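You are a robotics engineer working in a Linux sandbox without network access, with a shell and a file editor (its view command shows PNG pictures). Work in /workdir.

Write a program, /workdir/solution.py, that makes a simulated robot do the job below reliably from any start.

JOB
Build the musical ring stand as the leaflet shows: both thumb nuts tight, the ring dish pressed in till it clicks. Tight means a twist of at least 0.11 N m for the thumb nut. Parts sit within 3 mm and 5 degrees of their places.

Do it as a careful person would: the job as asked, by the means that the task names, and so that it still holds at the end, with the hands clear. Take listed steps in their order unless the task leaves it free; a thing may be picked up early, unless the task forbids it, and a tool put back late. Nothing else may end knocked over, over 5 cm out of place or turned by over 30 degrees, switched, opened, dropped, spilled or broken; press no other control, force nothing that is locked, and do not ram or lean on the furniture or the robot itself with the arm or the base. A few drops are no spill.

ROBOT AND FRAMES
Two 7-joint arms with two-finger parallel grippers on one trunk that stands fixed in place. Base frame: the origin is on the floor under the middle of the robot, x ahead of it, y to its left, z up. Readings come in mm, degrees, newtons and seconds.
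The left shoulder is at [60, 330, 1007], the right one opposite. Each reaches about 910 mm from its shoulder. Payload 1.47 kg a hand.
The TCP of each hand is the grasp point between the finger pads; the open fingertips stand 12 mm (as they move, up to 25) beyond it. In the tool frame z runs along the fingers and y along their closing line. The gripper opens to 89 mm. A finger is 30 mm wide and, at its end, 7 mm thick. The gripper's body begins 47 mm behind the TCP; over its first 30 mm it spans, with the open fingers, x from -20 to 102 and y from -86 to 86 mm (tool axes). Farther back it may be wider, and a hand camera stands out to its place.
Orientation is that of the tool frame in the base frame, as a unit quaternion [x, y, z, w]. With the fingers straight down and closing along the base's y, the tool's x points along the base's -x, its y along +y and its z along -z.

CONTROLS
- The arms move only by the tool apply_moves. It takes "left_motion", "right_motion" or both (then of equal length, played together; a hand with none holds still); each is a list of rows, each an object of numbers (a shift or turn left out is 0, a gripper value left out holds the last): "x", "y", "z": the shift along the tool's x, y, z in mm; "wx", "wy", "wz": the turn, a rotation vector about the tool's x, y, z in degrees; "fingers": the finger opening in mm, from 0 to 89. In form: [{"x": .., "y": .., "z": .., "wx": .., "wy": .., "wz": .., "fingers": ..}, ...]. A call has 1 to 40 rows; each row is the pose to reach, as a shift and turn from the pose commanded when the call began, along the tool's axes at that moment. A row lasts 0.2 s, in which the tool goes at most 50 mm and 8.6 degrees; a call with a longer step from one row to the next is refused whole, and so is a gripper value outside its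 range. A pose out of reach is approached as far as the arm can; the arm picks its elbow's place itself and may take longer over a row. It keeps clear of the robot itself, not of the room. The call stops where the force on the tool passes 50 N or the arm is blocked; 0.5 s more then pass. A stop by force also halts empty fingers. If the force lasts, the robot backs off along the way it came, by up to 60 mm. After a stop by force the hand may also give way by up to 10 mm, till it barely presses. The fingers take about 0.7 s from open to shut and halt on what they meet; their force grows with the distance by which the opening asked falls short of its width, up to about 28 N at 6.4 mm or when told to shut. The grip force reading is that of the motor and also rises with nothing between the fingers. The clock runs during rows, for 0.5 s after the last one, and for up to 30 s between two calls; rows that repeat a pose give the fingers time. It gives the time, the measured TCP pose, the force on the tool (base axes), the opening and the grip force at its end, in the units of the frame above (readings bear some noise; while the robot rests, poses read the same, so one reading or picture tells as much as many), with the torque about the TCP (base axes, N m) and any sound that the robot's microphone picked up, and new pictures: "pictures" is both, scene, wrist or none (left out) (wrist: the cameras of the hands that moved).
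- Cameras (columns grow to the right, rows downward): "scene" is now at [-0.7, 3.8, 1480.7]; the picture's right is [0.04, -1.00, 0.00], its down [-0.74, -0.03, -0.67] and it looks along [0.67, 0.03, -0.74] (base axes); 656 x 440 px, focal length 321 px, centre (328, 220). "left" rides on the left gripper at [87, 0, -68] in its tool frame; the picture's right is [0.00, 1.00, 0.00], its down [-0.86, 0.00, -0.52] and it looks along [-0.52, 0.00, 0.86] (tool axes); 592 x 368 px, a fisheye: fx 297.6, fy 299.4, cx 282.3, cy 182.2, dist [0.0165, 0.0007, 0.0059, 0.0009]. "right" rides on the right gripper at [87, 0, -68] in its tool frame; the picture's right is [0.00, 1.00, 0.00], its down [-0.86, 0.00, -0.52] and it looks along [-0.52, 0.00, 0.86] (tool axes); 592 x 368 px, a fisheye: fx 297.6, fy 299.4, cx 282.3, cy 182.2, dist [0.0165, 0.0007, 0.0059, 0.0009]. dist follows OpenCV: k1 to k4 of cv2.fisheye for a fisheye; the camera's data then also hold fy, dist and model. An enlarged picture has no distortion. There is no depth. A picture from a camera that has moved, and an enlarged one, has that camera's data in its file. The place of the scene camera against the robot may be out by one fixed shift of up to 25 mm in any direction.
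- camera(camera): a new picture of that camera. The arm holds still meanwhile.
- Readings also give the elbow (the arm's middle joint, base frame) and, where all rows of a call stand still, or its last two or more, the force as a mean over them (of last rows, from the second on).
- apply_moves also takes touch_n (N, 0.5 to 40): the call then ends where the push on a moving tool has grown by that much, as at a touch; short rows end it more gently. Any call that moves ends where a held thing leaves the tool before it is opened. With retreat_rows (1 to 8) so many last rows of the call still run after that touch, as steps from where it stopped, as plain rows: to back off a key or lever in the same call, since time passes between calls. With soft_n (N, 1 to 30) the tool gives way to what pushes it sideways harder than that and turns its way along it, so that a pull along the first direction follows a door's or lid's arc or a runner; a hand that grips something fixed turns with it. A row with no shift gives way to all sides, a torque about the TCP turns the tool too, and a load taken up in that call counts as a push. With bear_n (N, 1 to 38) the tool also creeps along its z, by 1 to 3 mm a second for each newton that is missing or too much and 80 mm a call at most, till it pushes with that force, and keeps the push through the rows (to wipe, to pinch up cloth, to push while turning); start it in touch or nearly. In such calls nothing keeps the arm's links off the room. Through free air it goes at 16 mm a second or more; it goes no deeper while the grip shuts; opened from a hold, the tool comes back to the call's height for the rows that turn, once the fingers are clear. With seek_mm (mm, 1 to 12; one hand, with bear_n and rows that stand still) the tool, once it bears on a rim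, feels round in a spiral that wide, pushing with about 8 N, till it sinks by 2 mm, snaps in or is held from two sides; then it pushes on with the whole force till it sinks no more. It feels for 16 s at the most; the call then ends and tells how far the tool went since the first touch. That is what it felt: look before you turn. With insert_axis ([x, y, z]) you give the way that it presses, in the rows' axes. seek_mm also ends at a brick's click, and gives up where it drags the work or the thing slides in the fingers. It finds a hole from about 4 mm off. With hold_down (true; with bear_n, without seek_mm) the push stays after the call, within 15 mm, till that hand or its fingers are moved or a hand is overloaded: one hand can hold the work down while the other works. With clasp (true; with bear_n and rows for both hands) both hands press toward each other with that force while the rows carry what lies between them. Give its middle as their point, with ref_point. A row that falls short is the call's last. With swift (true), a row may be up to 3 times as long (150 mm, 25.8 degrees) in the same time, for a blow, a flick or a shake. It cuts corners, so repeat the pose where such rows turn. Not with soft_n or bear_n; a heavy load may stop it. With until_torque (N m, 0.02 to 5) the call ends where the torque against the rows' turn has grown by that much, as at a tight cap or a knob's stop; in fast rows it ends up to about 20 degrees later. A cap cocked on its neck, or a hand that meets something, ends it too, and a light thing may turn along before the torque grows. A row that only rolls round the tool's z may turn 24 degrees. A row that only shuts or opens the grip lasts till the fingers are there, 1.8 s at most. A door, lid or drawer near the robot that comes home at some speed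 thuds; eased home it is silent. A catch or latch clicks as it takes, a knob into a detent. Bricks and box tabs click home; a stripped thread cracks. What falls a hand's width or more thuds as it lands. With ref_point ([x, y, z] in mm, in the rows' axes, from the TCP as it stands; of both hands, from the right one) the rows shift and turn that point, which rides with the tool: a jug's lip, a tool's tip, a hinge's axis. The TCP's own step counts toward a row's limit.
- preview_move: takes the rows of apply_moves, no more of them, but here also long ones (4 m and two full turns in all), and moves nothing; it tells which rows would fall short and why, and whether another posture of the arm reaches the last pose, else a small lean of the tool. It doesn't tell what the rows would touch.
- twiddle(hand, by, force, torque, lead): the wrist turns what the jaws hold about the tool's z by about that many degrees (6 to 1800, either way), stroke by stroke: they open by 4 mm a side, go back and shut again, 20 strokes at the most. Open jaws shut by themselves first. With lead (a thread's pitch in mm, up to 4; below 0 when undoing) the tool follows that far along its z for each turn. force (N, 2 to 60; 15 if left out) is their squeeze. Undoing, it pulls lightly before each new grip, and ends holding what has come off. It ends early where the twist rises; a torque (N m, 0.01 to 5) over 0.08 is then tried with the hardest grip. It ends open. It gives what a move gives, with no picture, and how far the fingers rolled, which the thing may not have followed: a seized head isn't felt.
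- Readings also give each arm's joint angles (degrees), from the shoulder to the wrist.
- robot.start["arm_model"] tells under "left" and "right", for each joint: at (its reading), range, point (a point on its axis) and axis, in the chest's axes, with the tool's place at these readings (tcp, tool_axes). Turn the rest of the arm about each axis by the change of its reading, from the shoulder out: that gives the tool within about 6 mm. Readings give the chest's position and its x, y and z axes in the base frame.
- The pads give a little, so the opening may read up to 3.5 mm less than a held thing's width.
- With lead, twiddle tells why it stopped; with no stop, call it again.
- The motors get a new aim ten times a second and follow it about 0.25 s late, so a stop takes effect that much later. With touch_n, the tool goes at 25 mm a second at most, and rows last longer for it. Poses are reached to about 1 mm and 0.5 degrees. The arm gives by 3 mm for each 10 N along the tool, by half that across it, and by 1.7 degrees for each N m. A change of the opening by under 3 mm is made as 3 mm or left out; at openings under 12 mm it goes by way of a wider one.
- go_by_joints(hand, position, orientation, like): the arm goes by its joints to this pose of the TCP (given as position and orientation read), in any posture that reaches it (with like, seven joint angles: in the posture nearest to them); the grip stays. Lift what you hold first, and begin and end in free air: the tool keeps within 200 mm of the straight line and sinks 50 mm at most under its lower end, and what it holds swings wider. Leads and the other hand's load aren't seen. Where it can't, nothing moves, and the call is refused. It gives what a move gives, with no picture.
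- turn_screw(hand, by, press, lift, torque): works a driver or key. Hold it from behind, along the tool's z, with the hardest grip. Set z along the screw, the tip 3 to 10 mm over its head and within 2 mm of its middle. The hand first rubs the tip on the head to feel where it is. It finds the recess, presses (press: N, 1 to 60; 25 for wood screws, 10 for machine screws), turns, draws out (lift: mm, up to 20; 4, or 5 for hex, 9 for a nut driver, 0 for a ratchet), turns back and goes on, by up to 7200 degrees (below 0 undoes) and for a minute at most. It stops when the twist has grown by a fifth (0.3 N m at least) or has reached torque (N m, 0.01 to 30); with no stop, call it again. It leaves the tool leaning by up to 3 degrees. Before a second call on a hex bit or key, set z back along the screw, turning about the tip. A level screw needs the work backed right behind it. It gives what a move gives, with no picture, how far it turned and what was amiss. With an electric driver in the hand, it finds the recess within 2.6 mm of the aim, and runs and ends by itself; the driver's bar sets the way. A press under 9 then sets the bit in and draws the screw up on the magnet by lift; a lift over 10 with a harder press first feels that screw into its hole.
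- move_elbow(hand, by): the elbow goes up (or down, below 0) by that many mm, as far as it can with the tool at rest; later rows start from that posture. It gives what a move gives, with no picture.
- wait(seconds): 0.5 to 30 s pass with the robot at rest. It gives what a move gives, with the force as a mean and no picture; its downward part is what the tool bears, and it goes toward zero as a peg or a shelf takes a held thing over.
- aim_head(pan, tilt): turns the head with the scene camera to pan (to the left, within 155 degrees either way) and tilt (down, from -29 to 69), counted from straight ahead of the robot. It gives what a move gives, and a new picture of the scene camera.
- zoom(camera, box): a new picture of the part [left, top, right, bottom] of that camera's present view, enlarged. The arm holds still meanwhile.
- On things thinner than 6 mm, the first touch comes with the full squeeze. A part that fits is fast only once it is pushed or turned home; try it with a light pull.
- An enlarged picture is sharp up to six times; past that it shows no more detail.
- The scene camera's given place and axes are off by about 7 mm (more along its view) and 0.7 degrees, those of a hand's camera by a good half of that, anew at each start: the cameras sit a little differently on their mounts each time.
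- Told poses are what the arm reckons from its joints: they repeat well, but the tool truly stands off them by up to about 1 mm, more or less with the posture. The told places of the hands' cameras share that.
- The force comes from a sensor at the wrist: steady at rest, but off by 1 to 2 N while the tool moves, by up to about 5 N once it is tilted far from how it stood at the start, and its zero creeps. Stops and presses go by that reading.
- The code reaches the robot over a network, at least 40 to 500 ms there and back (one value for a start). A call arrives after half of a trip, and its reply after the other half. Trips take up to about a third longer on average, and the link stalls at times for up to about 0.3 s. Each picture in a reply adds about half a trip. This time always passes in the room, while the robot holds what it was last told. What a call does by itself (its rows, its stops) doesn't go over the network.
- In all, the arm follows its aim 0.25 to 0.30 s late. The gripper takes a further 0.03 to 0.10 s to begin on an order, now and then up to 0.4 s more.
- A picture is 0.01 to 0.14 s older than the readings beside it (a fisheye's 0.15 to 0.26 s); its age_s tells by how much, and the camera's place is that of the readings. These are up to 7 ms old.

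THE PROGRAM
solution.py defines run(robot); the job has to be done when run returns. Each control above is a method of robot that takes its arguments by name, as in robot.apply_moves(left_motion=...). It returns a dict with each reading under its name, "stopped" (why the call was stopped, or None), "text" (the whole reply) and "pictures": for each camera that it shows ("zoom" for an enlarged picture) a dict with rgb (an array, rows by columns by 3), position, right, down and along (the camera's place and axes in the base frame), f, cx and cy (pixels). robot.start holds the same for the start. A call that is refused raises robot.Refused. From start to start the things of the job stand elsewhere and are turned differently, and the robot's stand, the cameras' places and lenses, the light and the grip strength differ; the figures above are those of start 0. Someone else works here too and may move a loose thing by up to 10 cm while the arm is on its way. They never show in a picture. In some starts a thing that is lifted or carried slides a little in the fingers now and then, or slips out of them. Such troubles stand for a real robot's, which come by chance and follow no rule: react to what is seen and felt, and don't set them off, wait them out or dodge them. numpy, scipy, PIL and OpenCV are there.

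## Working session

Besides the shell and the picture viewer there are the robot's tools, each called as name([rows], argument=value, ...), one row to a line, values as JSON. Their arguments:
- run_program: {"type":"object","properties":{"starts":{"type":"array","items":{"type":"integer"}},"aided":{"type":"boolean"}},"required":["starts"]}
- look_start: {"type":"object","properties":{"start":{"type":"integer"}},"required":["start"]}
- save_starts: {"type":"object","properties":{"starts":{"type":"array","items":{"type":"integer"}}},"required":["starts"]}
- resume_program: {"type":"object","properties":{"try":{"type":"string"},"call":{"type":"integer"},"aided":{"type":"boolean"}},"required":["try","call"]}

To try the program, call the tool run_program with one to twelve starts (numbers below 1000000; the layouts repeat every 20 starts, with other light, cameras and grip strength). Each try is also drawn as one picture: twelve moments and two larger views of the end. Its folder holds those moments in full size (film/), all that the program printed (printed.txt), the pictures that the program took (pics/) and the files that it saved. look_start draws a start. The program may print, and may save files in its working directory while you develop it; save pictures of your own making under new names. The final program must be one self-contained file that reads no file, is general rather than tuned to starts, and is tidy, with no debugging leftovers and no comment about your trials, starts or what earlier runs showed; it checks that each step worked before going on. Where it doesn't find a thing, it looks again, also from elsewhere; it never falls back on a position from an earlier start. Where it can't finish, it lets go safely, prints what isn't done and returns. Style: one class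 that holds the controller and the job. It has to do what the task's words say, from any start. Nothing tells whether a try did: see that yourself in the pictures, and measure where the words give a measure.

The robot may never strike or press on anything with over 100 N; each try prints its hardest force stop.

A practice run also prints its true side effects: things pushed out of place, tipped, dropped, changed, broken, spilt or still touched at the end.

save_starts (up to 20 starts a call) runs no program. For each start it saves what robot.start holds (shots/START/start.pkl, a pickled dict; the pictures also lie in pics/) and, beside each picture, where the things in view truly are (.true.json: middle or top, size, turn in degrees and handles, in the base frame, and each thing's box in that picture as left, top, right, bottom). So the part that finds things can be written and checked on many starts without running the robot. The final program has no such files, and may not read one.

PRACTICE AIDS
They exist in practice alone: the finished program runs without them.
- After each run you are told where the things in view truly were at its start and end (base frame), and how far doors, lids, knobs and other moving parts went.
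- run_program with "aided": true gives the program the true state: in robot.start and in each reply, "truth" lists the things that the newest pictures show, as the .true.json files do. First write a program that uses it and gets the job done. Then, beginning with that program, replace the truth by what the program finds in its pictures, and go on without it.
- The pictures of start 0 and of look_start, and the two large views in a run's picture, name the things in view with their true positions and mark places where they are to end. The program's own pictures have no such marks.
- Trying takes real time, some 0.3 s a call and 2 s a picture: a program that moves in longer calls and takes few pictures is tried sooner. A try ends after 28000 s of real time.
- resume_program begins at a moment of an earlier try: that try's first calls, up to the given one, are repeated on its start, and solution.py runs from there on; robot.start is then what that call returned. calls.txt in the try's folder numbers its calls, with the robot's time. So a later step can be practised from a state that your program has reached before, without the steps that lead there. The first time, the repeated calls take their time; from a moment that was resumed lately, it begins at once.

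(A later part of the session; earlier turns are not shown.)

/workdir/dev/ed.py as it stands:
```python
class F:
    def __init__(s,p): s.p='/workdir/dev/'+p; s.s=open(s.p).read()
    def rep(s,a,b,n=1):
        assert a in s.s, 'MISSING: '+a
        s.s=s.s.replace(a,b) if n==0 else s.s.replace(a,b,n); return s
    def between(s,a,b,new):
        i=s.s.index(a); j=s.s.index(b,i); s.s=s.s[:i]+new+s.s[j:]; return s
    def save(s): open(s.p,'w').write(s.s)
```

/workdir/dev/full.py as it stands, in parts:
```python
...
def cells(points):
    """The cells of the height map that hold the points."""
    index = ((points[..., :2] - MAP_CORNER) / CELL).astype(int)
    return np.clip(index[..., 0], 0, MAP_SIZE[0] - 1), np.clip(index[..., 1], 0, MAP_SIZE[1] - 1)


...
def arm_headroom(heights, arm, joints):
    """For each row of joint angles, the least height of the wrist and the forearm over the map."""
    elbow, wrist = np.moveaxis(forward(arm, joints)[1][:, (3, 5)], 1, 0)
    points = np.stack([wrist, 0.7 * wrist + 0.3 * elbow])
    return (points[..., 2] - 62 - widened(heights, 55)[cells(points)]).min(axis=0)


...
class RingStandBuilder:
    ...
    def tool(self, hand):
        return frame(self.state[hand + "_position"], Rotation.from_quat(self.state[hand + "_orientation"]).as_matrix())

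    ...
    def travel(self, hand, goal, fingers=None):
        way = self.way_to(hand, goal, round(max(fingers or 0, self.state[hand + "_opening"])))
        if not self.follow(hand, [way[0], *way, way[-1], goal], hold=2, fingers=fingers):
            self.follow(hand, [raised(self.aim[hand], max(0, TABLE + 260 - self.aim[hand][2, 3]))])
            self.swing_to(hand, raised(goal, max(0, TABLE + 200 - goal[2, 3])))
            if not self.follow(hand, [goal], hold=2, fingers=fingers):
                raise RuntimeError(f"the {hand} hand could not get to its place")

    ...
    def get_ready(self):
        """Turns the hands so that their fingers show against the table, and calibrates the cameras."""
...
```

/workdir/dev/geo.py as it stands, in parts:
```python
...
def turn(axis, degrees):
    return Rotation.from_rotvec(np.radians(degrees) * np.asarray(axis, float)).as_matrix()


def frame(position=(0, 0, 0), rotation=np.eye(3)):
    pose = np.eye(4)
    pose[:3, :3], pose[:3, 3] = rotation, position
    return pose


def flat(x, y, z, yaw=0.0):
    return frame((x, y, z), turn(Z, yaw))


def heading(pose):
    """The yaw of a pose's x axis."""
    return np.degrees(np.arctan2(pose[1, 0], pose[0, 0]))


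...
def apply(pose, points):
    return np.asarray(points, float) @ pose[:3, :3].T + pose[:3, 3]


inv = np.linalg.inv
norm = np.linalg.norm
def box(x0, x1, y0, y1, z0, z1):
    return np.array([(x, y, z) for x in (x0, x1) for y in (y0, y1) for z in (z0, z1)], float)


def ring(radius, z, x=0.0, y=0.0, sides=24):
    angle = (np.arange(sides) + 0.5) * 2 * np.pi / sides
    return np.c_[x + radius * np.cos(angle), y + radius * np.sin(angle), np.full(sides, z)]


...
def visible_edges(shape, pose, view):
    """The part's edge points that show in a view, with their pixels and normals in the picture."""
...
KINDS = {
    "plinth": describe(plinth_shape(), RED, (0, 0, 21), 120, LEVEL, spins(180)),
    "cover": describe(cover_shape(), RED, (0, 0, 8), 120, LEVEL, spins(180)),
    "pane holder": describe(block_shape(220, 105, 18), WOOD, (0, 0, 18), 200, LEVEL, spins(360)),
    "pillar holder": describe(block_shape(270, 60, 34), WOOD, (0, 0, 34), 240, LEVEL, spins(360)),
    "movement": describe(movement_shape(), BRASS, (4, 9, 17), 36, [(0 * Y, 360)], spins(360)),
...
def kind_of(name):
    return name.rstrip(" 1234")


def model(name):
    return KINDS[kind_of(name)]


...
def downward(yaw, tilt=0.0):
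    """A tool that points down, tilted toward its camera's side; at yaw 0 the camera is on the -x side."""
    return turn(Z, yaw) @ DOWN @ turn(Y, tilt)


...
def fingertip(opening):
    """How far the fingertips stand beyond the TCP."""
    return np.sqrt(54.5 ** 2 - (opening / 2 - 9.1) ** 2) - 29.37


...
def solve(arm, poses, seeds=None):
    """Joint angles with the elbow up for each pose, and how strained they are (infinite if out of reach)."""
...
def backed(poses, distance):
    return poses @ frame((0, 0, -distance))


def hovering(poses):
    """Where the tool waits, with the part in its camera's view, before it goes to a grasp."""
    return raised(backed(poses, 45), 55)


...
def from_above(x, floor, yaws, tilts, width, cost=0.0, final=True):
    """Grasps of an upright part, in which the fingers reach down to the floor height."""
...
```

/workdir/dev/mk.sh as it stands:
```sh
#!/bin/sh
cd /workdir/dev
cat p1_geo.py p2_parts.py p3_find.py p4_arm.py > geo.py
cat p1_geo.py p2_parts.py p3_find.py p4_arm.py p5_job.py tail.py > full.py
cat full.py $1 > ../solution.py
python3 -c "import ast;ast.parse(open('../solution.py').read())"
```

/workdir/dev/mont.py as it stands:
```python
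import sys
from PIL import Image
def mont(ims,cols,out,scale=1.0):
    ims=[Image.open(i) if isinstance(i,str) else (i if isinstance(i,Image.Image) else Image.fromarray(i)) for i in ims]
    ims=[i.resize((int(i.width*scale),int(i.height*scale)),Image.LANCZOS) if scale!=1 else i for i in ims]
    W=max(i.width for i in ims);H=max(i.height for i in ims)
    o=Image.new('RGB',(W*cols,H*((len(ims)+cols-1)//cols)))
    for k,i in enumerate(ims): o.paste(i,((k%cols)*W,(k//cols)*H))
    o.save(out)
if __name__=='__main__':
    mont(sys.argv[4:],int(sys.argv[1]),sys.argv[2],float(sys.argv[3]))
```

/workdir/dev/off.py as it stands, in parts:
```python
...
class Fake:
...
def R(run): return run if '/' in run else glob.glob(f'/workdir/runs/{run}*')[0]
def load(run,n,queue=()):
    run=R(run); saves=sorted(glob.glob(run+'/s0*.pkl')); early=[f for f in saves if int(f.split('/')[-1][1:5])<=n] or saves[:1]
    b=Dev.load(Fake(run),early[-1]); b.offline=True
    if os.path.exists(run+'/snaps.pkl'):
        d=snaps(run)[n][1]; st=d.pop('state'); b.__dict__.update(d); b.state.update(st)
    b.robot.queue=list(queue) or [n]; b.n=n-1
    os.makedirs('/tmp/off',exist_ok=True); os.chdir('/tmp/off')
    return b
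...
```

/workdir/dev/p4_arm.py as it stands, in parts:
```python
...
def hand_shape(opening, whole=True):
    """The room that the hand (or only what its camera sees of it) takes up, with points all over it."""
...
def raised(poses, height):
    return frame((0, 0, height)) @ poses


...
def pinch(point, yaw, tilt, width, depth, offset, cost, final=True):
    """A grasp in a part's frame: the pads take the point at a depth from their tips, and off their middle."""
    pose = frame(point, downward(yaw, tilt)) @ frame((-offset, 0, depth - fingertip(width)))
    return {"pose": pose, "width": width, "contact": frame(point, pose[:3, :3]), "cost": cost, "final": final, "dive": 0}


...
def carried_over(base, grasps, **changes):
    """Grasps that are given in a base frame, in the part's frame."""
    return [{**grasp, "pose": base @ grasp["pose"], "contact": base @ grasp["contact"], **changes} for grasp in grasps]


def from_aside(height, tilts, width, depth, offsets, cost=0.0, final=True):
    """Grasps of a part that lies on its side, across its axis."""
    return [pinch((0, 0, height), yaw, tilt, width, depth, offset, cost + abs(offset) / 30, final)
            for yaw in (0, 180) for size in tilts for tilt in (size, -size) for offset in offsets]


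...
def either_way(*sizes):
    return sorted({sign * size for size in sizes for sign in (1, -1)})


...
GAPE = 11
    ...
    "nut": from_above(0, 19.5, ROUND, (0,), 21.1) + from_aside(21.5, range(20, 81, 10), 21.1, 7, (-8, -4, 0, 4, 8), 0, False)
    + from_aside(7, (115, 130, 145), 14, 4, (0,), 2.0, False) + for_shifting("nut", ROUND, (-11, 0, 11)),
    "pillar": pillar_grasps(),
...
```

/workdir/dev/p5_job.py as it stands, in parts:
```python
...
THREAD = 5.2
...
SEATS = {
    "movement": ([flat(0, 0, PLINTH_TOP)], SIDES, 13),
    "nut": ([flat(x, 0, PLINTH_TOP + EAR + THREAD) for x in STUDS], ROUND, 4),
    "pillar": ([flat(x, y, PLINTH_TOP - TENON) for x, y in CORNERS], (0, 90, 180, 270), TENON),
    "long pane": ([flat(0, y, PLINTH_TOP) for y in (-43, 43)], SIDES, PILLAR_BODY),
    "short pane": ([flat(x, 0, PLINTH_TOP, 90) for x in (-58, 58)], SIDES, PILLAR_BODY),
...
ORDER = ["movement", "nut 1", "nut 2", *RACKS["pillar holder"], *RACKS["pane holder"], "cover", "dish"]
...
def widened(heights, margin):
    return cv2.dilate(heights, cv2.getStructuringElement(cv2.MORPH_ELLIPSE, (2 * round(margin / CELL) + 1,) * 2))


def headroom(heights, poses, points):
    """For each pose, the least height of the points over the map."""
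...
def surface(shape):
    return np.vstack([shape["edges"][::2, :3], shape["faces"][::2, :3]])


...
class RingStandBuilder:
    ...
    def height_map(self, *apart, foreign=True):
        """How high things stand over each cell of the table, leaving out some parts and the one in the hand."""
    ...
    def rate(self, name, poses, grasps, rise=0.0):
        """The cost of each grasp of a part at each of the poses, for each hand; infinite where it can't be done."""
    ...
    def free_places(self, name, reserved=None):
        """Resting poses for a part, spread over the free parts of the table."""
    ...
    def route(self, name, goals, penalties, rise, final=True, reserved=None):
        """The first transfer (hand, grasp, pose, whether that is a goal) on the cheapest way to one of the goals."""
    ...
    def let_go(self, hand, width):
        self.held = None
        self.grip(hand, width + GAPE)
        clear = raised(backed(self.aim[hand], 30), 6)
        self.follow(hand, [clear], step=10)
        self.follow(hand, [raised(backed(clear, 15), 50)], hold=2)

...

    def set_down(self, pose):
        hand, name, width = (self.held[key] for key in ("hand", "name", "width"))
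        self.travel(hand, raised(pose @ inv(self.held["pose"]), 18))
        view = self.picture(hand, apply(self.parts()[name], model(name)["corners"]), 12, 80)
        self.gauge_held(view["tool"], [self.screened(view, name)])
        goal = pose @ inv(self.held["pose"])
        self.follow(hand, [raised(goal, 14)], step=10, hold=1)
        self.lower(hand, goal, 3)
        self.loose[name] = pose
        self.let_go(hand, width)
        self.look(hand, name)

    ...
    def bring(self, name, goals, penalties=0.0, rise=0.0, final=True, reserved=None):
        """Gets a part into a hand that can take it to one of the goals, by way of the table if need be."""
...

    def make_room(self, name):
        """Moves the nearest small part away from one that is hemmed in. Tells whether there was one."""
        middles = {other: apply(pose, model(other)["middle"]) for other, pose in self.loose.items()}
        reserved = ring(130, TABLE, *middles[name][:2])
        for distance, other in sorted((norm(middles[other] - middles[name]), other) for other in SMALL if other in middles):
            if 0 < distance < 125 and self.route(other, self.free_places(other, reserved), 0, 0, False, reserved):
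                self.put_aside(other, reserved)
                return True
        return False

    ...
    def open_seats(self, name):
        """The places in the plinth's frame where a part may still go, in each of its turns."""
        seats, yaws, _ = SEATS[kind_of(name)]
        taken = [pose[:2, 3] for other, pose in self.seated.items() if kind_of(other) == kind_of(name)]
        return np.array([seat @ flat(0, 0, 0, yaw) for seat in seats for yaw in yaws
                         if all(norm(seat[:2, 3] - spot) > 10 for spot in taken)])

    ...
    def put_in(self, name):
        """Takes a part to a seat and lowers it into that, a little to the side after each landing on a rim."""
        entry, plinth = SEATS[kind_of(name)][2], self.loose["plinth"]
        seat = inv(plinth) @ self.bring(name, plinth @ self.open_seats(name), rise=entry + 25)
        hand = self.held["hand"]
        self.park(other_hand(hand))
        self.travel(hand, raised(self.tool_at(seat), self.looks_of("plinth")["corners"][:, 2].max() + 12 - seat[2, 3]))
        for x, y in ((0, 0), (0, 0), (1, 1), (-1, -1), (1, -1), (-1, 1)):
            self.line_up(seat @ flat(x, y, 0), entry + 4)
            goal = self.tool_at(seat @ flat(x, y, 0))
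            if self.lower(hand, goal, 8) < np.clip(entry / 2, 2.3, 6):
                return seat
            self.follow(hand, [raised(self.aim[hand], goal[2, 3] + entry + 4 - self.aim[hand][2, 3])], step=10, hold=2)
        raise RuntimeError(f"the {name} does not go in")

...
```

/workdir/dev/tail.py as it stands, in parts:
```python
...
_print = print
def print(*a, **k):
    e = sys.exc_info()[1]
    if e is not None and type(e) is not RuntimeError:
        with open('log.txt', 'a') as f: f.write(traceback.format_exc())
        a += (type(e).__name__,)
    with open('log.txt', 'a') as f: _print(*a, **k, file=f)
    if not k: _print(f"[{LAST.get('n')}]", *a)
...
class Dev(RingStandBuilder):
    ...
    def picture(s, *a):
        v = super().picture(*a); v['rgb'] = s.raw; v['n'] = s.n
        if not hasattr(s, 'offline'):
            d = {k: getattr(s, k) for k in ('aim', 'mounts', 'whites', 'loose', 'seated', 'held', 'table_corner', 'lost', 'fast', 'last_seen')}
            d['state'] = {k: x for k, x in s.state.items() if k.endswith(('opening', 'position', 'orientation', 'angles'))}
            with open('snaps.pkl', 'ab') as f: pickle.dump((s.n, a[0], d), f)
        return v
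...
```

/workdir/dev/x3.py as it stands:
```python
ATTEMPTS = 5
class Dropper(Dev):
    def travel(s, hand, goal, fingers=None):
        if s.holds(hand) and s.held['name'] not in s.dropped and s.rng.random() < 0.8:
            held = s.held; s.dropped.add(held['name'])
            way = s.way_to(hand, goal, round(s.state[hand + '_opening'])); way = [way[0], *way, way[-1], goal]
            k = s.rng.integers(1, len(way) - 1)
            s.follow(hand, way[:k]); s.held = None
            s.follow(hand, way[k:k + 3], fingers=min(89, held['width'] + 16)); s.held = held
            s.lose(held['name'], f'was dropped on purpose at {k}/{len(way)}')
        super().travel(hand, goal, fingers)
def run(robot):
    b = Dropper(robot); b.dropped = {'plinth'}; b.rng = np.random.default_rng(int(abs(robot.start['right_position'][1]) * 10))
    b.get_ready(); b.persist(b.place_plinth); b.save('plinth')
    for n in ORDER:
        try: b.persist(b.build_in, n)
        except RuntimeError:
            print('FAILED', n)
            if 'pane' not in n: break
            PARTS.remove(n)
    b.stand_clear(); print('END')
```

View /tmp/m.png

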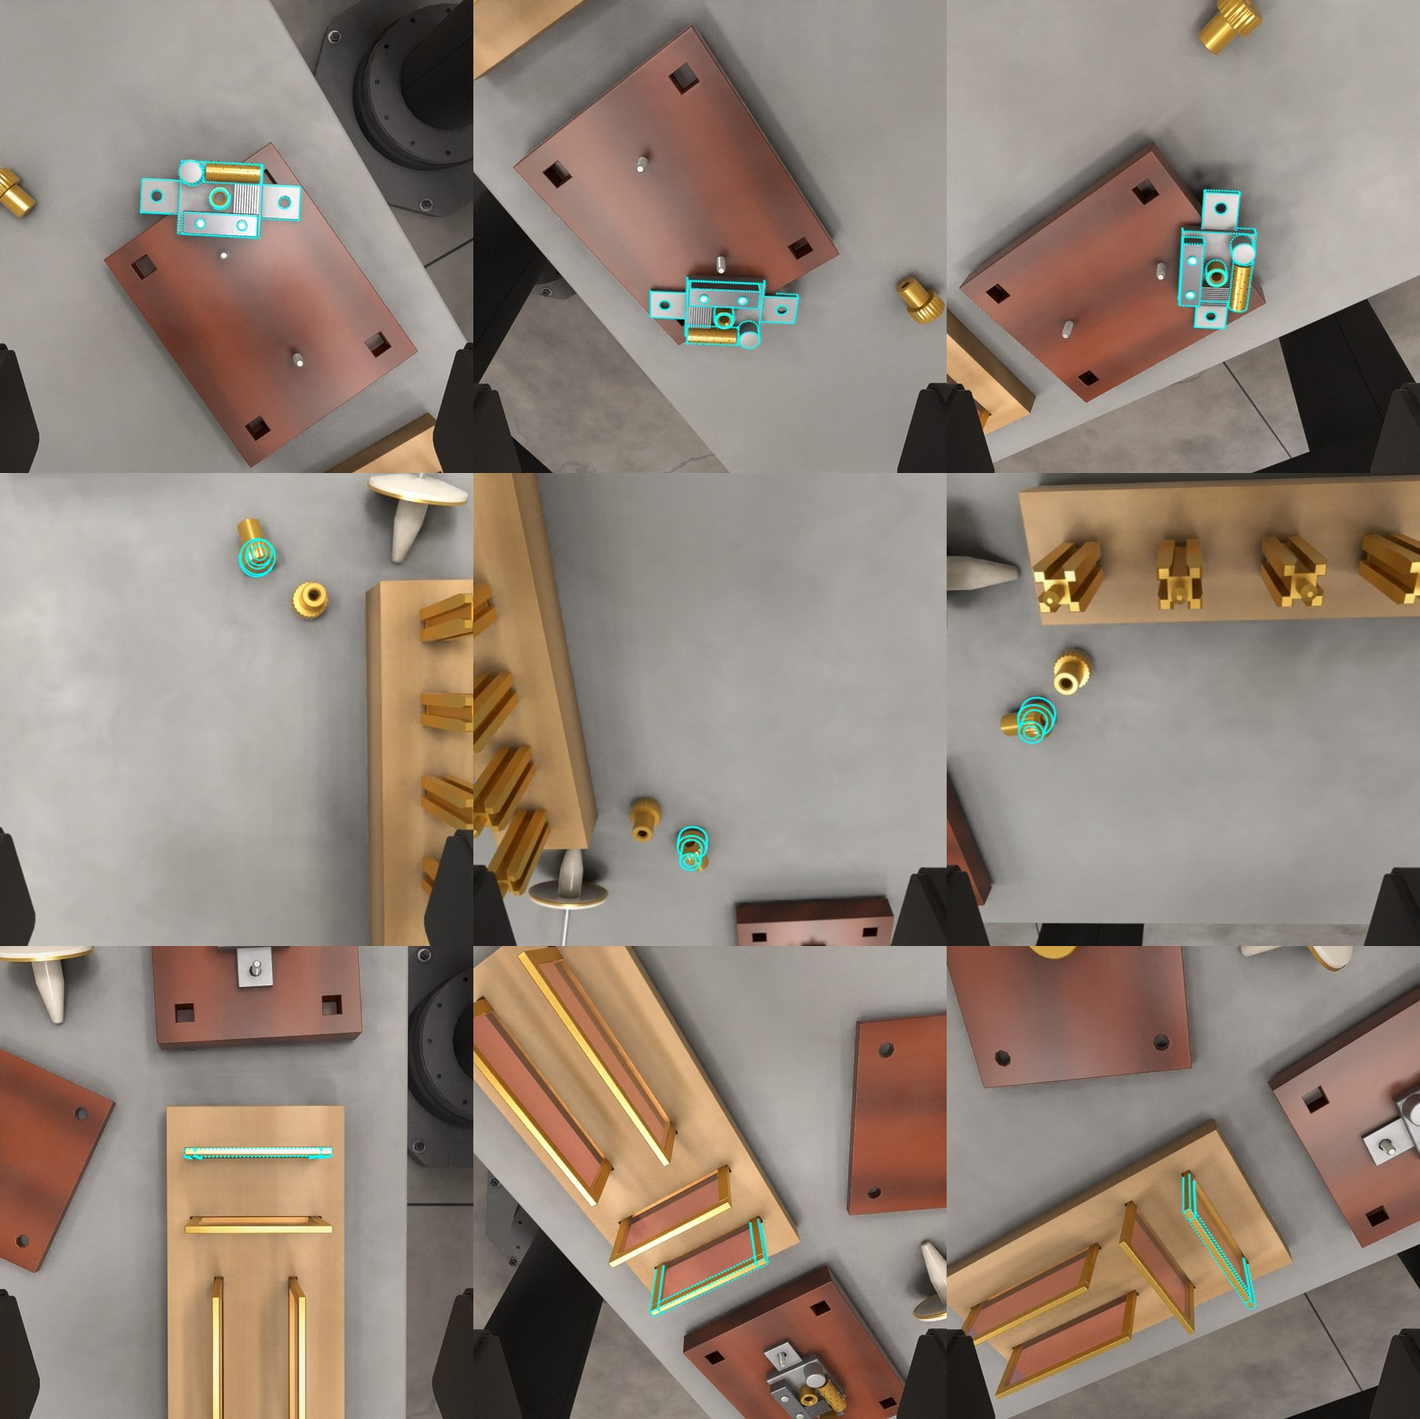

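```bash
cd /workdir/dev; cat > /tmp/e.py <<'EOF'
import sys; sys.path.insert(0,'/workdir/dev')
from ed import F
f=F('p4_arm.py')
f.rep('''from_aside(7, (115, 130, 145), 14, 4, (0,), 2.0, False)''','''from_aside(4, (150, 165, 180), 14, 5, (-5, 0, 5), 1.0, False)''').save()
f=F('p5_job.py')
f.rep('''    def set_down(self, pose):
''','''    def set_down(self, pose, outcome=None):
        """Puts the held part down in a pose, from which it may settle into another."""
''')
f.rep('''        self.loose[name] = pose
        self.let_go(hand, width)''','''        self.loose[name] = pose if outcome is None else outcome
        self.let_go(hand, width)''')
f.rep('''    def make_room(''','''    def topple(self, name):
        """Lays a nut that stands on its head on its side, by letting it go on its rim, tilted past its balance."""
        places, rim = self.free_places(name), frame((10.4, 0, 27))
        lying = places[np.abs(places[:, 2, 2]) < 0.5]
        tilted = raised(lying @ rim @ frame(rotation=turn(Y, 37)) @ inv(rim), -2.4)
        pose = self.bring(name, tilted, final=False)
        self.set_down(pose, lying[norm(tilted - pose, axis=(1, 2)).argmin()])

    def make_room(''')
f.rep('''        entry, plinth = SEATS[kind_of(name)][2], self.loose["plinth"]
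''','''        if kind_of(name) == "nut" and name in self.loose and self.loose[name][2, 2] < -0.7:
            self.topple(name)
        entry, plinth = SEATS[kind_of(name)][2], self.loose["plinth"]
''')
f.save()
EOF
python3 /tmp/e.py; sh mk.sh x3.py; cat > mc.py <<'EOF'
"""planning monte carlo: python3 mc.py seed count kinds..."""
import sys; sys.path.insert(0,'/workdir/dev')
from off import *
class Sim(Dev):
    def log(s,*a): pass
    def take(s,name,hand,grasp):
        o=s.loose.pop(name); s.held={"name":name,"hand":hand,"width":grasp["width"],"pose":inv(grasp['pose']),"contact":grasp["contact"],"origin":o,"grasp":grasp}
        s.aim[hand]=o@grasp['pose']; s.steps.append(name[:3]+hand[0]); return True
    def set_down(s,pose,outcome=None):
        s.loose[s.held['name']]=pose if outcome is None else outcome; s.held=None
    def park(s,h): raise StopIteration
def state(run,name):
    f=sorted(glob.glob(R(run)+'/s0*_plinth.pkl'))[0]; b=Sim.load(Fake(run),f); b.steps=[]
    for n in ORDER[:ORDER.index(name)]:
        seat=b.open_seats(n)[0]; b.seated[n]=raised(seat,-THREAD*('nut' in n)); b.loose.pop(n,None)
    return b
RUNS=[os.path.dirname(f) for f in sorted(glob.glob('/workdir/runs/02[3-9]*/s0*_plinth.pkl')+glob.glob('/workdir/runs/03*/s0*_plinth.pkl'))]
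RUNS=list({int(r.split('start')[1])%20:r for r in RUNS}.values())
def attempt(b,name):
    try: b.put_in(name)
    except StopIteration: return True
    except RuntimeError as e: return False
if __name__=='__main__':
    rng=np.random.default_rng(int(sys.argv[1]))
    for name in sys.argv[3:]:
        res=[]
        for i in range(int(sys.argv[2])):
            run=RUNS[rng.integers(len(RUNS))]; b=state(run,name); k=model(name); o=apply(b.loose[name],k['middle'])
            for _ in range(200):
                ri=rng.integers(len(k['rests'])); u=rng.random()*(rng.random()<0.7)
                p=o+(b.loose['plinth'][:3,3]-o)*u+rng.normal(size=3)*40
                P=flat(p[0],p[1],0,rng.uniform(0,360))@k['rests'][ri][0]
                if headroom(widened(b.height_map(name),3),P[None],surface(k))[0]>-0.5 and (p[:2]>b.table_corner+15).all(): break
            b.loose[name]=P; t0=time.time(); ok=attempt(b,name); res.append(ok)
            if not ok: _print=__builtins__.print; _print('  FAIL',name,run[-11:],'rest',ri,p[:2].round(),round(heading(P)),b.steps,round(time.time()-t0),flush=True)
        __builtins__.print(name,sum(res),'/',len(res),flush=True)
EOF
cd /tmp; export OMP_NUM_THREADS=1 OPENBLAS_NUM_THREADS=1; (timeout 560 python3 /workdir/dev/mc.py 0 16 "nut 1" "movement" "cover" > /tmp/mc0.txt 2>&1 &) ; timeout 560 python3 /workdir/dev/mc.py 1 14 "pillar 3" "long pane 1" "short pane 2" "dish"; sleep 5; cat /tmp/mc0.txt
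```

```text
  FAIL pillar 3 /025_start3 rest 0 [ 658. -175.] 94 [] 3
  FAIL pillar 3 023_start17 rest 0 [ 551. -166.] -38 [] 3
  FAIL pillar 3 /025_start3 rest 0 [ 586. -102.] 164 [] 3
  FAIL pillar 3 023_start17 rest 0 [522. -48.] 28 [] 3
pillar 3 10 / 14
long pane 1 14 / 14
  FAIL short pane 2 /025_start3 rest 0 [588.  72.] -171 [] 4
short pane 2 13 / 14
  FAIL dish /025_start5 rest 1 [663. -69.] -149 [] 2
  FAIL dish /025_start8 rest 1 [627.  54.] -72 [] 2
dish 12 / 14
nut 1 16 / 16
  FAIL movement /025_start7 rest 0 [ 839. -139.] 152 [] 1
```

```bash
cd /tmp; cat /tmp/mc0.txt; cat > /tmp/v1.py <<'EOF'
import sys; sys.path.insert(0,'/workdir/dev')
from mc import *
def top(b,name):
    h=b.height_map(name); im=cv2.cvtColor(np.uint8(np.clip(255-(h-TABLE)*2-40*(h>TABLE),0,255)),cv2.COLOR_GRAY2BGR)
    x,y=MAP_CORNER[:,None,None]+CELL*np.indices(MAP_SIZE); im[((x<b.table_corner[0])|(y<b.table_corner[1]))&(h<=TABLE)]=(255,220,200)
    im[cells(apply(b.loose[name],np.vstack([model(name)['edges'][:,:3],model(name)['faces'][:,:3]])))]=(0,0,255)
    return im[80:390,150:620][::-1,::-1]
if __name__=='__main__':
    ims=[]
    for name,run,ri,p,yaw in [('pillar 3','025_start3',0,(658,-175),94),('pillar 3','023_start17',0,(551,-166),-38),('pillar 3','025_start3',0,(586,-102),164),('pillar 3','023_start17',0,(522,-48),28),('short pane 2','025_start3',0,(588,72),-171),('dish','025_start5',1,(663,-69),-149-180),('dish','025_start8',1,(627,54),-72),('movement','025_start7',0,(839,-139),152),('dish','025_start5',1,(663,-69),-149)]:
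        b=state(run,name); b.loose[name]=flat(*p,0,yaw)@model(name)['rests'][ri][0]; ims.append(top(b,name))
    cv2.imwrite('/tmp/m.png',np.vstack([np.hstack(ims[i:i+3]) for i in (0,3,6)]))
EOF
python3 /tmp/v1.py
```

```text
nut 1 16 / 16
  FAIL movement /025_start7 rest 0 [ 839. -139.] 152 [] 1
  FAIL movement /025_start7 rest 0 [740. -73.] -153 [] 2
  FAIL movement /025_start7 rest 0 [ 854. -183.] -170 [] 2
movement 13 / 16
cover 16 / 16
```

View /tmp/m.png

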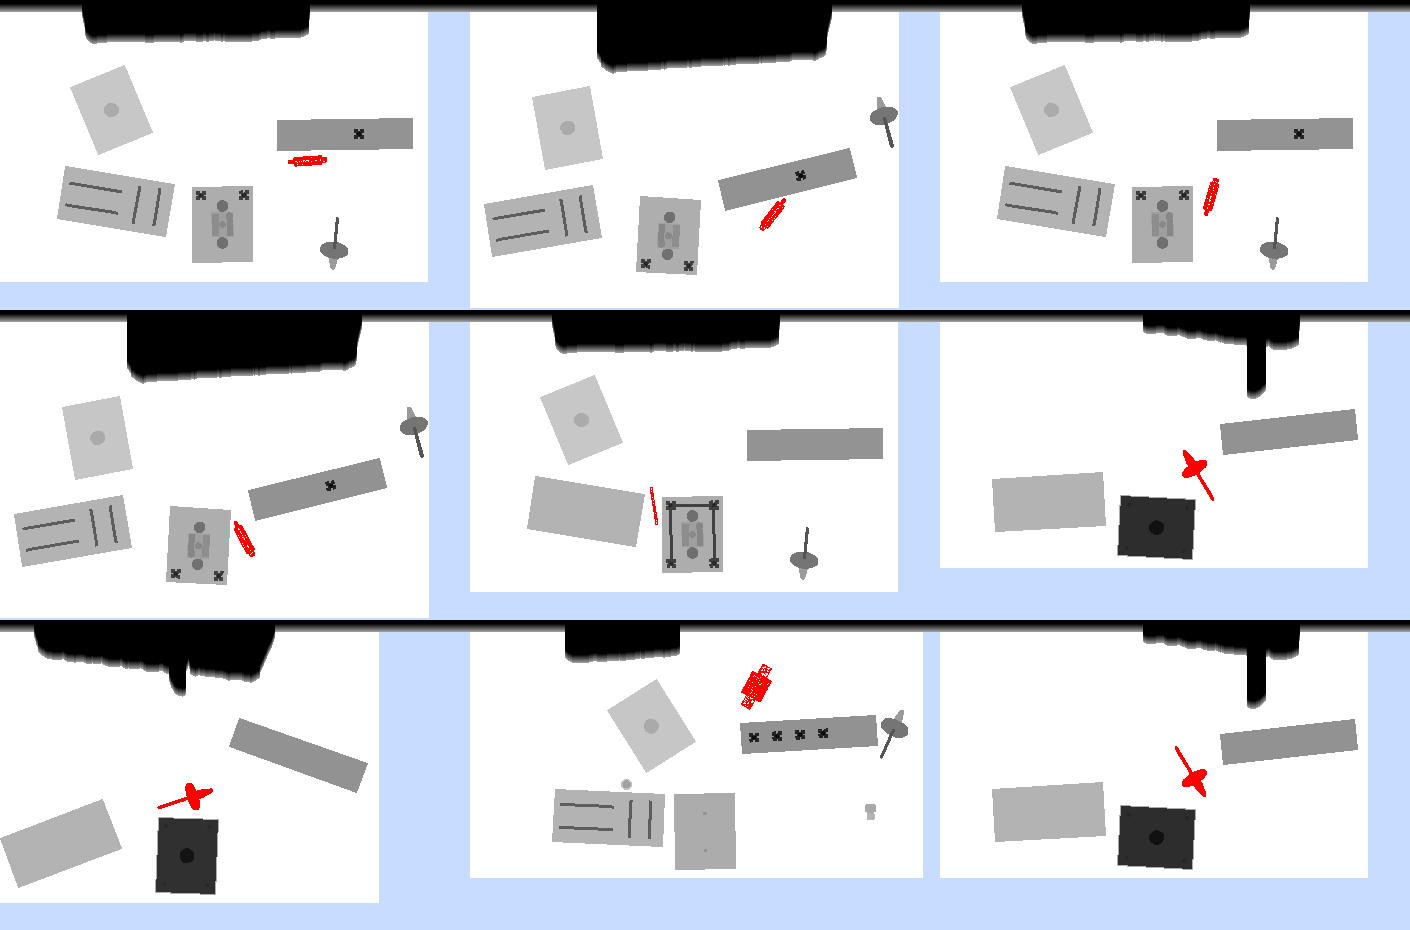

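```bash
cd /workdir/dev; cat > /tmp/e.py <<'EOF'
import sys; sys.path.insert(0,'/workdir/dev')
from ed import F
f=F('p4_arm.py')
f.s+='''

def pane_pinches(length):
    return ([((x, 0, z), Y, 4) for x in either_way(0, length / 2 - 6) for z in (6, 27, 48)]
            + [((x, 0, 27), Z, 54) for x in either_way(length / 2 - 10)])


PINCHES = {
    "plinth": [((x, y, 12), Z, 18) for x, y in ((0, 50), (0, -50), (65, 0), (-65, 0))],
    "movement": [((x, 0, 4), Y, 42) for x in either_way(0, 15)] + [((x, 0, 3), Y, 19.4) for x in either_way(34)]
    + [((0, y, 5), X, 47) for y in either_way(15)] + [((x, 0, 2), Z, 4) for x in either_way(32)] + [((0, -15, 8), Z, 16.1)],
    "nut": [((0, 0, z), axis, width) for z, width in ((5, 14), (21.5, 21.1)) for axis in (X, Y)] + [((0, 0, 13.5), Z, 27)],
    "pillar": [((0, 0, z), axis, 17) for z in (15, 26, 38, 50, 60) for axis in (X, Y)] + [((0, 0, 38.5), Z, 77)],
    "long pane": pane_pinches(105),
    "short pane": pane_pinches(75),
    "cover": [((0, 0, 17), turn(Z, yaw) @ Y, 27.6) for yaw in range(0, 180, 30)]
    + [((x, y, 4), Z, 8) for x, y in ((0, 46), (0, -46), (61, 0), (-61, 0))],
    "dish": [((0, 0, z), Y, 5) for z in (20, 35, 50, 62)] + [((0, 0, 90), Y, 15.8), ((0, 0, 76.5), Y, 55)]
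    + [((x, y, 75.5), Z, 5.5) for x, y, _ in ring(21, 0, sides=6)],
}


def makeshift_grasps(kind):
    """Grasps from every side on each line (point, direction, width) along which a part can be pinched."""
    grasps, middle = [], KINDS[kind]["corners"].mean(axis=0)
    for point, axis, width in PINCHES[kind]:
        base = frame(point, Rotation.align_vectors([axis], [Y])[0].as_matrix())
        grasps += carried_over(base, [pinch((0, 0, 0), yaw, tilt, width, depth, offset,
                                            norm(point - middle) / 15 + abs(offset) / 8 + 6 / depth, False)
                                      for yaw in SIDES for tilt in range(0, 360, 15)
                                      for depth, offset in ((7, 0), (3, 0), (5, 10), (5, -10))])
    return grasps


def encloses(grasp, points):
    """Whether the hand, open or shut, keeps off the part whose surface the points cover."""
    local = apply(inv(grasp["pose"]), points)
    return not any((local @ planes[:, :3].T + planes[:, 3] < -0.8).all(axis=1).any() for gape in (1, GAPE)
                   for planes, _, _ in hand_shape(min(89, round(grasp["width"]) + gape))["hulls"])
'''
f.save()
f=F('p5_job.py')
f.between('    def route(','        start = self.rate(','''    def route(self, name, *wishes):
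        """Like cheapest_way; where the usual grasps won't do, it adds the best makeshift ones."""
        grasps = self.grasps[kind_of(name)]
        plan = self.cheapest_way(name, grasps, *wishes)
        if plan is None:
            others, points = makeshift_grasps(kind_of(name)), surface(model(name))
            costs = self.rate(name, self.loose[name][None], others)[0].min(axis=1)
            usable = [others[k] for k in np.argsort(costs) if np.isfinite(costs[k]) and encloses(others[k], points)]
            plan = self.cheapest_way(name, grasps + usable[:60], *wishes) if usable else None
        return plan

    def cheapest_way(self, name, grasps, goals, penalties, rise, final, reserved):
        """The first transfer (hand, grasp, pose, whether that is a goal) on the cheapest way to one of the goals."""
''')
f.save()
EOF
python3 /tmp/e.py; sh mk.sh x3.py; cat > /tmp/v2.py <<'EOF'
import sys; sys.path.insert(0,'/workdir/dev')
from mc import *
for name,run,ri,p,yaw in [('pillar 3','025_start3',0,(658,-175),94),('pillar 3','023_start17',0,(551,-166),-38),('pillar 3','025_start3',0,(586,-102),164),('pillar 3','023_start17',0,(522,-48),28),('short pane 2','025_start3',0,(588,72),-171),('dish','025_start5',1,(663,-69),-149),('dish','025_start8',1,(627,54),-72),('movement','025_start7',0,(839,-139),152),('movement','025_start7',0,(740,-73),-153),('movement','025_start7',0,(854,-183),-170),('movement','025_start7',-1,0,0),('nut 2','026_start18',2,(592,-89),0)]:
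    b=state(run,name); t0=time.time()
    if ri>=0: b.loose[name]=flat(*p,0,yaw)@model(name)['rests'][ri][0]
    print(name,run,attempt(b,name),b.steps,round(time.time()-t0))
EOF
cd /tmp; python3 /tmp/v2.py
```

```text
[None] pillar 3 025_start3 True ['pilr', 'pilr'] 7
[None] pillar 3 023_start17 True ['pilr', 'pilr'] 8
[None] pillar 3 025_start3 True ['pilr', 'pilr'] 7
[None] pillar 3 023_start17 True ['pilr', 'pilr'] 9
[None] short pane 2 025_start3 True ['shol', 'shol'] 5
[None] dish 025_start5 True ['disl', 'disl'] 7
[None] dish 025_start8 True ['disr', 'disl'] 7
[None] movement 025_start7 False [] 2
[None] movement 025_start7 False [] 2
[None] movement 025_start7 False [] 2
[None] movement 025_start7 False [] 2
[None] nut 2 026_start18 True ['nutr', 'nutr', 'nutr', 'nutl', 'nutl'] 34
```

```bash
cd /tmp; cat > /tmp/v3.py <<'EOF'
import sys; sys.path.insert(0,'/workdir/dev')
from mc import *
from v1 import top
name='movement'; b=state('025_start7',name); P=b.loose[name]; print(P[:3,3],heading(P),b.arms['right']['range'].tolist())
heights=b.height_map(name); fine,coarse=widened(heights,3),widened(heights,7); arm=b.arms['right']
G=GRASPS[name]+makeshift_grasps(name); T=np.array([P@g['pose'] for g in G]); j,s=solve(arm,T); s2=solve(arm,hovering(T),j)[1]; ah=arm_headroom(heights,arm,j)
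rows=[]
for k,g in enumerate(G):
    if T[k][2,2]>-0.3: continue
    o=min(89,round(g['width'])+GAPE); sh=hand_shape(o)
    f=headroom(fine,backed(T[k][None],fingertip(o)-fingertip(g['width'])),sh['fine'])[0]; c=min(headroom(coarse,backed(T[k][None],bk),sh['coarse'])[0] for bk in (0,30))
    if np.isfinite(s[k]) and f>0: print(k,g['width'],T[k][:3,2],'fine',round(f),'coarse',round(c),round(s[k],1),round(s2[k],1),round(ah[k]),encloses(g,surface(model(name))))
EOF
python3 /tmp/v3.py | head -50
```

```text
[None] [ 838.32 -183.39  740.02] -74.54896745033469 [[-175.0, 175.0], [-116.0, 118.0], [-175.0, 175.0], [-3.0, 181.0], [-175.0, 175.0], [-95.0, 178.0], [-175.0, 175.0]]
[None] 14 46.5 [ 0.68  0.19 -0.71] fine 5 coarse -109 0.6 0.5 93 True
[None] 26 46.5 [ 0.48  0.13 -0.87] fine 5 coarse -14 0.0 0.0 146 True
[None] 27 46.5 [ 0.68  0.19 -0.71] fine 5 coarse -44 0.0 0.0 93 True
```

```bash
cd /tmp; cat > /tmp/v3.py <<'EOF'
import sys; sys.path.insert(0,'/workdir/dev')
from mc import *
name='movement'; b=state('025_start7',name); P=b.loose[name]; print({k:v[:2,3].round() for k,v in b.loose.items() if 'pillar' in k})
heights=b.height_map(name); fine,coarse=widened(heights,3),widened(heights,7); arm=b.arms['right']
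G=carried_over(flat(0, 6, 0), from_above(0, 5.2, (90, 270), either_way(*range(12,32,3)), 46.5, 2.0, False)); T=np.array([P@g['pose'] for g in G]); j,s=solve(arm,T); s2=solve(arm,hovering(T),j)[1]; ah=arm_headroom(heights,arm,j)
for k,g in enumerate(G):
    if T[k][0,2]<0: continue
    o=min(89,round(g['width'])+GAPE); sh=hand_shape(o)
    f=headroom(fine,backed(T[k][None],fingertip(o)-fingertip(g['width'])),sh['fine'])[0]; c=[headroom(coarse,backed(T[k][None],bk),sh['coarse'])[0] for bk in (0,30)]
    w=apply(T[k],sh['coarse']); i=(w[:,2]-coarse[cells(w)]).argmin()
    print(k,round(np.degrees(np.arccos(-T[k][2,2]))),T[k][0,0]>0,'fine',round(f),'coarse',np.round(c),sh['coarse'][i].round(),w[i].round(),round(s[k],1),round(s2[k],1),j[k].round())
EOF
python3 /tmp/v3.py | head -50; python3 /workdir/dev/mont.py 1 /tmp/m.png 0.6 /workdir/runs/025_start7/o0027_survey.jpg
```

```text
[None] {'pillar holder': array([ 752., -238.]), 'pillar 1': array([ 745., -128.]), 'pillar 2': array([ 748., -174.]), 'pillar 3': array([ 751., -220.]), 'pillar 4': array([ 753., -266.])}
[None] 0 30 False fine 5 coarse [-76. -42.] [ 95. -17. -47.] [ 745. -227.  765.] inf inf [ 10.  64.   0.  63.   6.  24. 170.]
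[None] 1 27 False fine 5 coarse [-72. -36.] [ 98.  -7. -47.] [ 740. -218.  769.] inf inf [ 10.  66.   0.  58.   4.  30. 172.]
[None] 2 24 False fine 5 coarse [-68. -34.] [102. -17. -47.] [ 740. -228.  773.] inf inf [ 10.  68.   0.  51.   3.  37. 173.]
[None] 3 21 False fine 5 coarse [-62. -28.] [102. -17. -47.] [ 741. -227.  779.] inf inf [ 10.  73.   0.  41.   3.  45. 173.]
[None] 4 18 False fine 5 coarse [-57. -26.] [102. -17. -47.] [ 743. -227.  784.] inf inf [ 10.  84.   1.  20.   1.  58. 174.]
[None] 5 15 False fine 5 coarse [-51. -21.] [102. -17. -47.] [ 745. -227.  790.] inf inf [ 10.  84.   1.  17.   0.  63. 175.]
[None] 6 12 False fine 5 coarse [-46. -17.] [102. -17. -47.] [ 747. -226.  795.] inf inf [ 10.  83.   1.  20.   0.  65. 175.]
[None] 21 12 True fine 5 coarse [26. 44.] [ -62.  -21. -100.] [ 764. -182.  855.] inf inf [10. 83.  1. 20.  0. 65. -5.]
[None] 22 15 True fine 5 coarse [10. 39.] [ -62.  -25. -100.] [ 758. -180.  851.] inf inf [10. 84.  1. 17.  0. 63. -5.]
[None] 23 18 True fine 5 coarse [ 6. 35.] [ -62.  -25. -100.] [ 753. -181.  847.] inf inf [10. 84.  1. 20.  1. 58. -6.]
[None] 24 21 True fine 5 coarse [ 1. 28.] [ -62.  -21. -100.] [ 749. -186.  843.] 0.1 0.0 [10. 73.  0. 41.  3. 45. -7.]
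[None] 25 24 True fine 5 coarse [-3. 12.] [ -62.  -25. -100.] [ 744. -184.  838.] 0.0 0.0 [10. 68.  0. 51.  3. 37. -7.]
[None] 26 27 True fine 5 coarse [-8.  8.] [ -62.   21. -100.] [ 752. -230.  833.] 0.0 0.0 [10. 66.  0. 58.  4. 30. -8.]
[None] 27 30 True fine 5 coarse [-14.   3.] [ -62.   21. -100.] [ 748. -231.  827.] 0.0 0.0 [ 10.  64.   0.  63.   6.  24. -10.]
```

View /tmp/m.png

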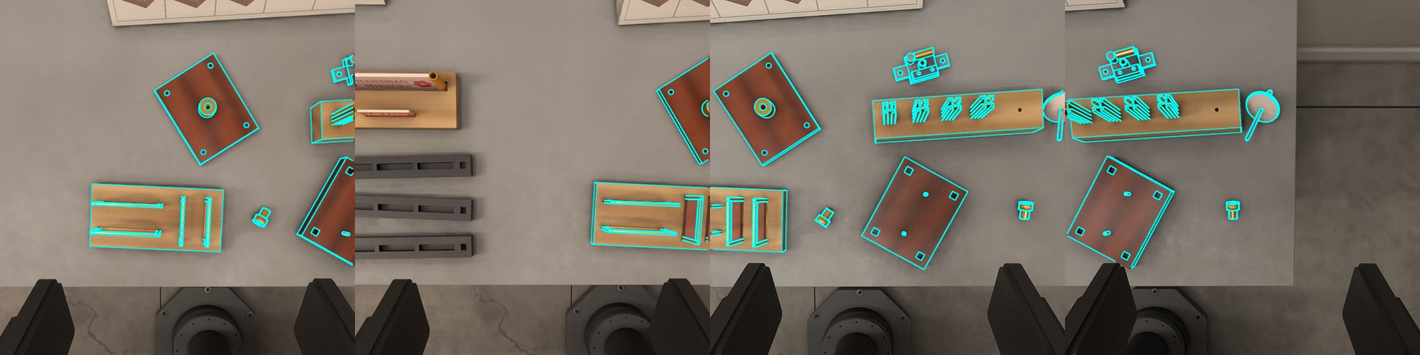

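```bash
cd /workdir/dev; cat > x2.py <<'EOF'
def run(robot):
    b=Dev(robot); b.get_ready()
    out=[]
    b.travel('left', frame((520,200,1060), downward(-90,-50)), fingers=89)
    for yaw in (180,90,-90):
        b.travel('right', frame((540,-130,960), downward(yaw,0)), fingers=57)
        v=b.picture('left', apply(b.aim['right'], box(-60,100,-60,60,-260,25)), 10)
        out.append({k:v[k] for k in ('camera','f','centre','rgb')}|{'tool':b.tool('right')})
    pickle.dump(out,open('hand.pkl','wb'))
EOF
sh mk.sh x2.py
```

```text
(no output)
```

run_program(starts=[7])

```text
start 7: the program ran to its end; ended at 47 s after 25 calls; force stops 0; side effects: none; picture: runs/027_start7/film.png
truly, at the start (base frame, mm): wooden plinth middle [591.0, -170.0, 757.0], turned -29.0 degrees; music movement middle [837.0, -183.0, 749.0], turned -75.0 degrees; pillar middle [744.0, -129.0, 803.0], turned -86.0 degrees; pillar middle [747.0, -175.0, 803.0], turned -86.0 degrees; pillar middle [750.0, -221.0, 803.0], turned -86.0 degrees; pillar middle [752.0, -267.0, 803.0], turned -86.0 degrees; long pane middle [564.0, 208.0, 774.0], turned -93.0 degrees; long pane middle [608.0, 206.0, 774.0], turned -93.0 degrees; short pane middle [582.0, 120.0, 774.0], turned -3.0 degrees; short pane middle [580.0, 80.0, 774.0], turned -3.0 degrees; wooden cover middle [766.0, 77.0, 751.0], turned 32.0 degrees; thumb nut middle [586.0, -19.0, 750.0], turned -34.0 degrees; thumb nut middle [595.0, -360.0, 750.0], turned 180.0 degrees; ring dish middle [749.0, -403.0, 773.0], turned -14.0 degrees; pane holder middle [584.0, 162.0, 749.0], turned -93.0 degrees; pillar holder middle [751.0, -239.0, 757.0], turned -86.0 degrees
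truly, at the end (base frame, mm): wooden plinth middle [591.0, -170.0, 757.0], turned -29.0 degrees; music movement middle [837.0, -183.0, 749.0], turned -75.0 degrees; pillar middle [744.0, -129.0, 803.0], turned -86.0 degrees; pillar middle [747.0, -175.0, 803.0], turned -86.0 degrees; pillar middle [750.0, -221.0, 803.0], turned -86.0 degrees; pillar middle [752.0, -267.0, 803.0], turned -86.0 degrees; long pane middle [564.0, 208.0, 774.0], turned -93.0 degrees; long pane middle [608.0, 206.0, 774.0], turned -93.0 degrees; short pane middle [582.0, 120.0, 774.0], turned -3.0 degrees; short pane middle [580.0, 80.0, 774.0], turned -3.0 degrees; wooden cover middle [766.0, 77.0, 751.0], turned 32.0 degrees; thumb nut middle [586.0, -19.0, 750.0], turned -34.0 degrees; thumb nut middle [595.0, -360.0, 750.0], turned 180.0 degrees; ring dish middle [749.0, -403.0, 773.0], turned -14.0 degrees; pillar holder middle [751.0, -239.0, 757.0], turned -86.0 degrees; pane holder middle [584.0, 162.0, 749.0], turned -93.0 degrees
```

```bash
cd /tmp; cat > /tmp/v4.py <<'EOF'
import sys; sys.path.insert(0,'/workdir/dev')
from off import *
ims=[]
for v in pickle.load(open('/workdir/runs/027_start7/hand.pkl','rb')):
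    im=np.ascontiguousarray(v['rgb'][:,:,::-1]); im=np.uint8(255*(im/255.)**0.6); v['image']=im; v['screens']=[]
    sh=hand_shape(57)
    for u,w in visible_edges(sh,v['tool'],v)[1]: cv2.circle(im,(int(u*16),int(w*16)),14,(255,255,0),-1,cv2.LINE_AA,4)
    ims.append(cv2.resize(im,(620,int(620*im.shape[0]/im.shape[1]))))
h=min(i.shape[0] for i in ims); cv2.imwrite('/tmp/m.png',np.hstack([i[:h] for i in ims]))
EOF
python3 /tmp/v4.py
```

```text
(no output)
```

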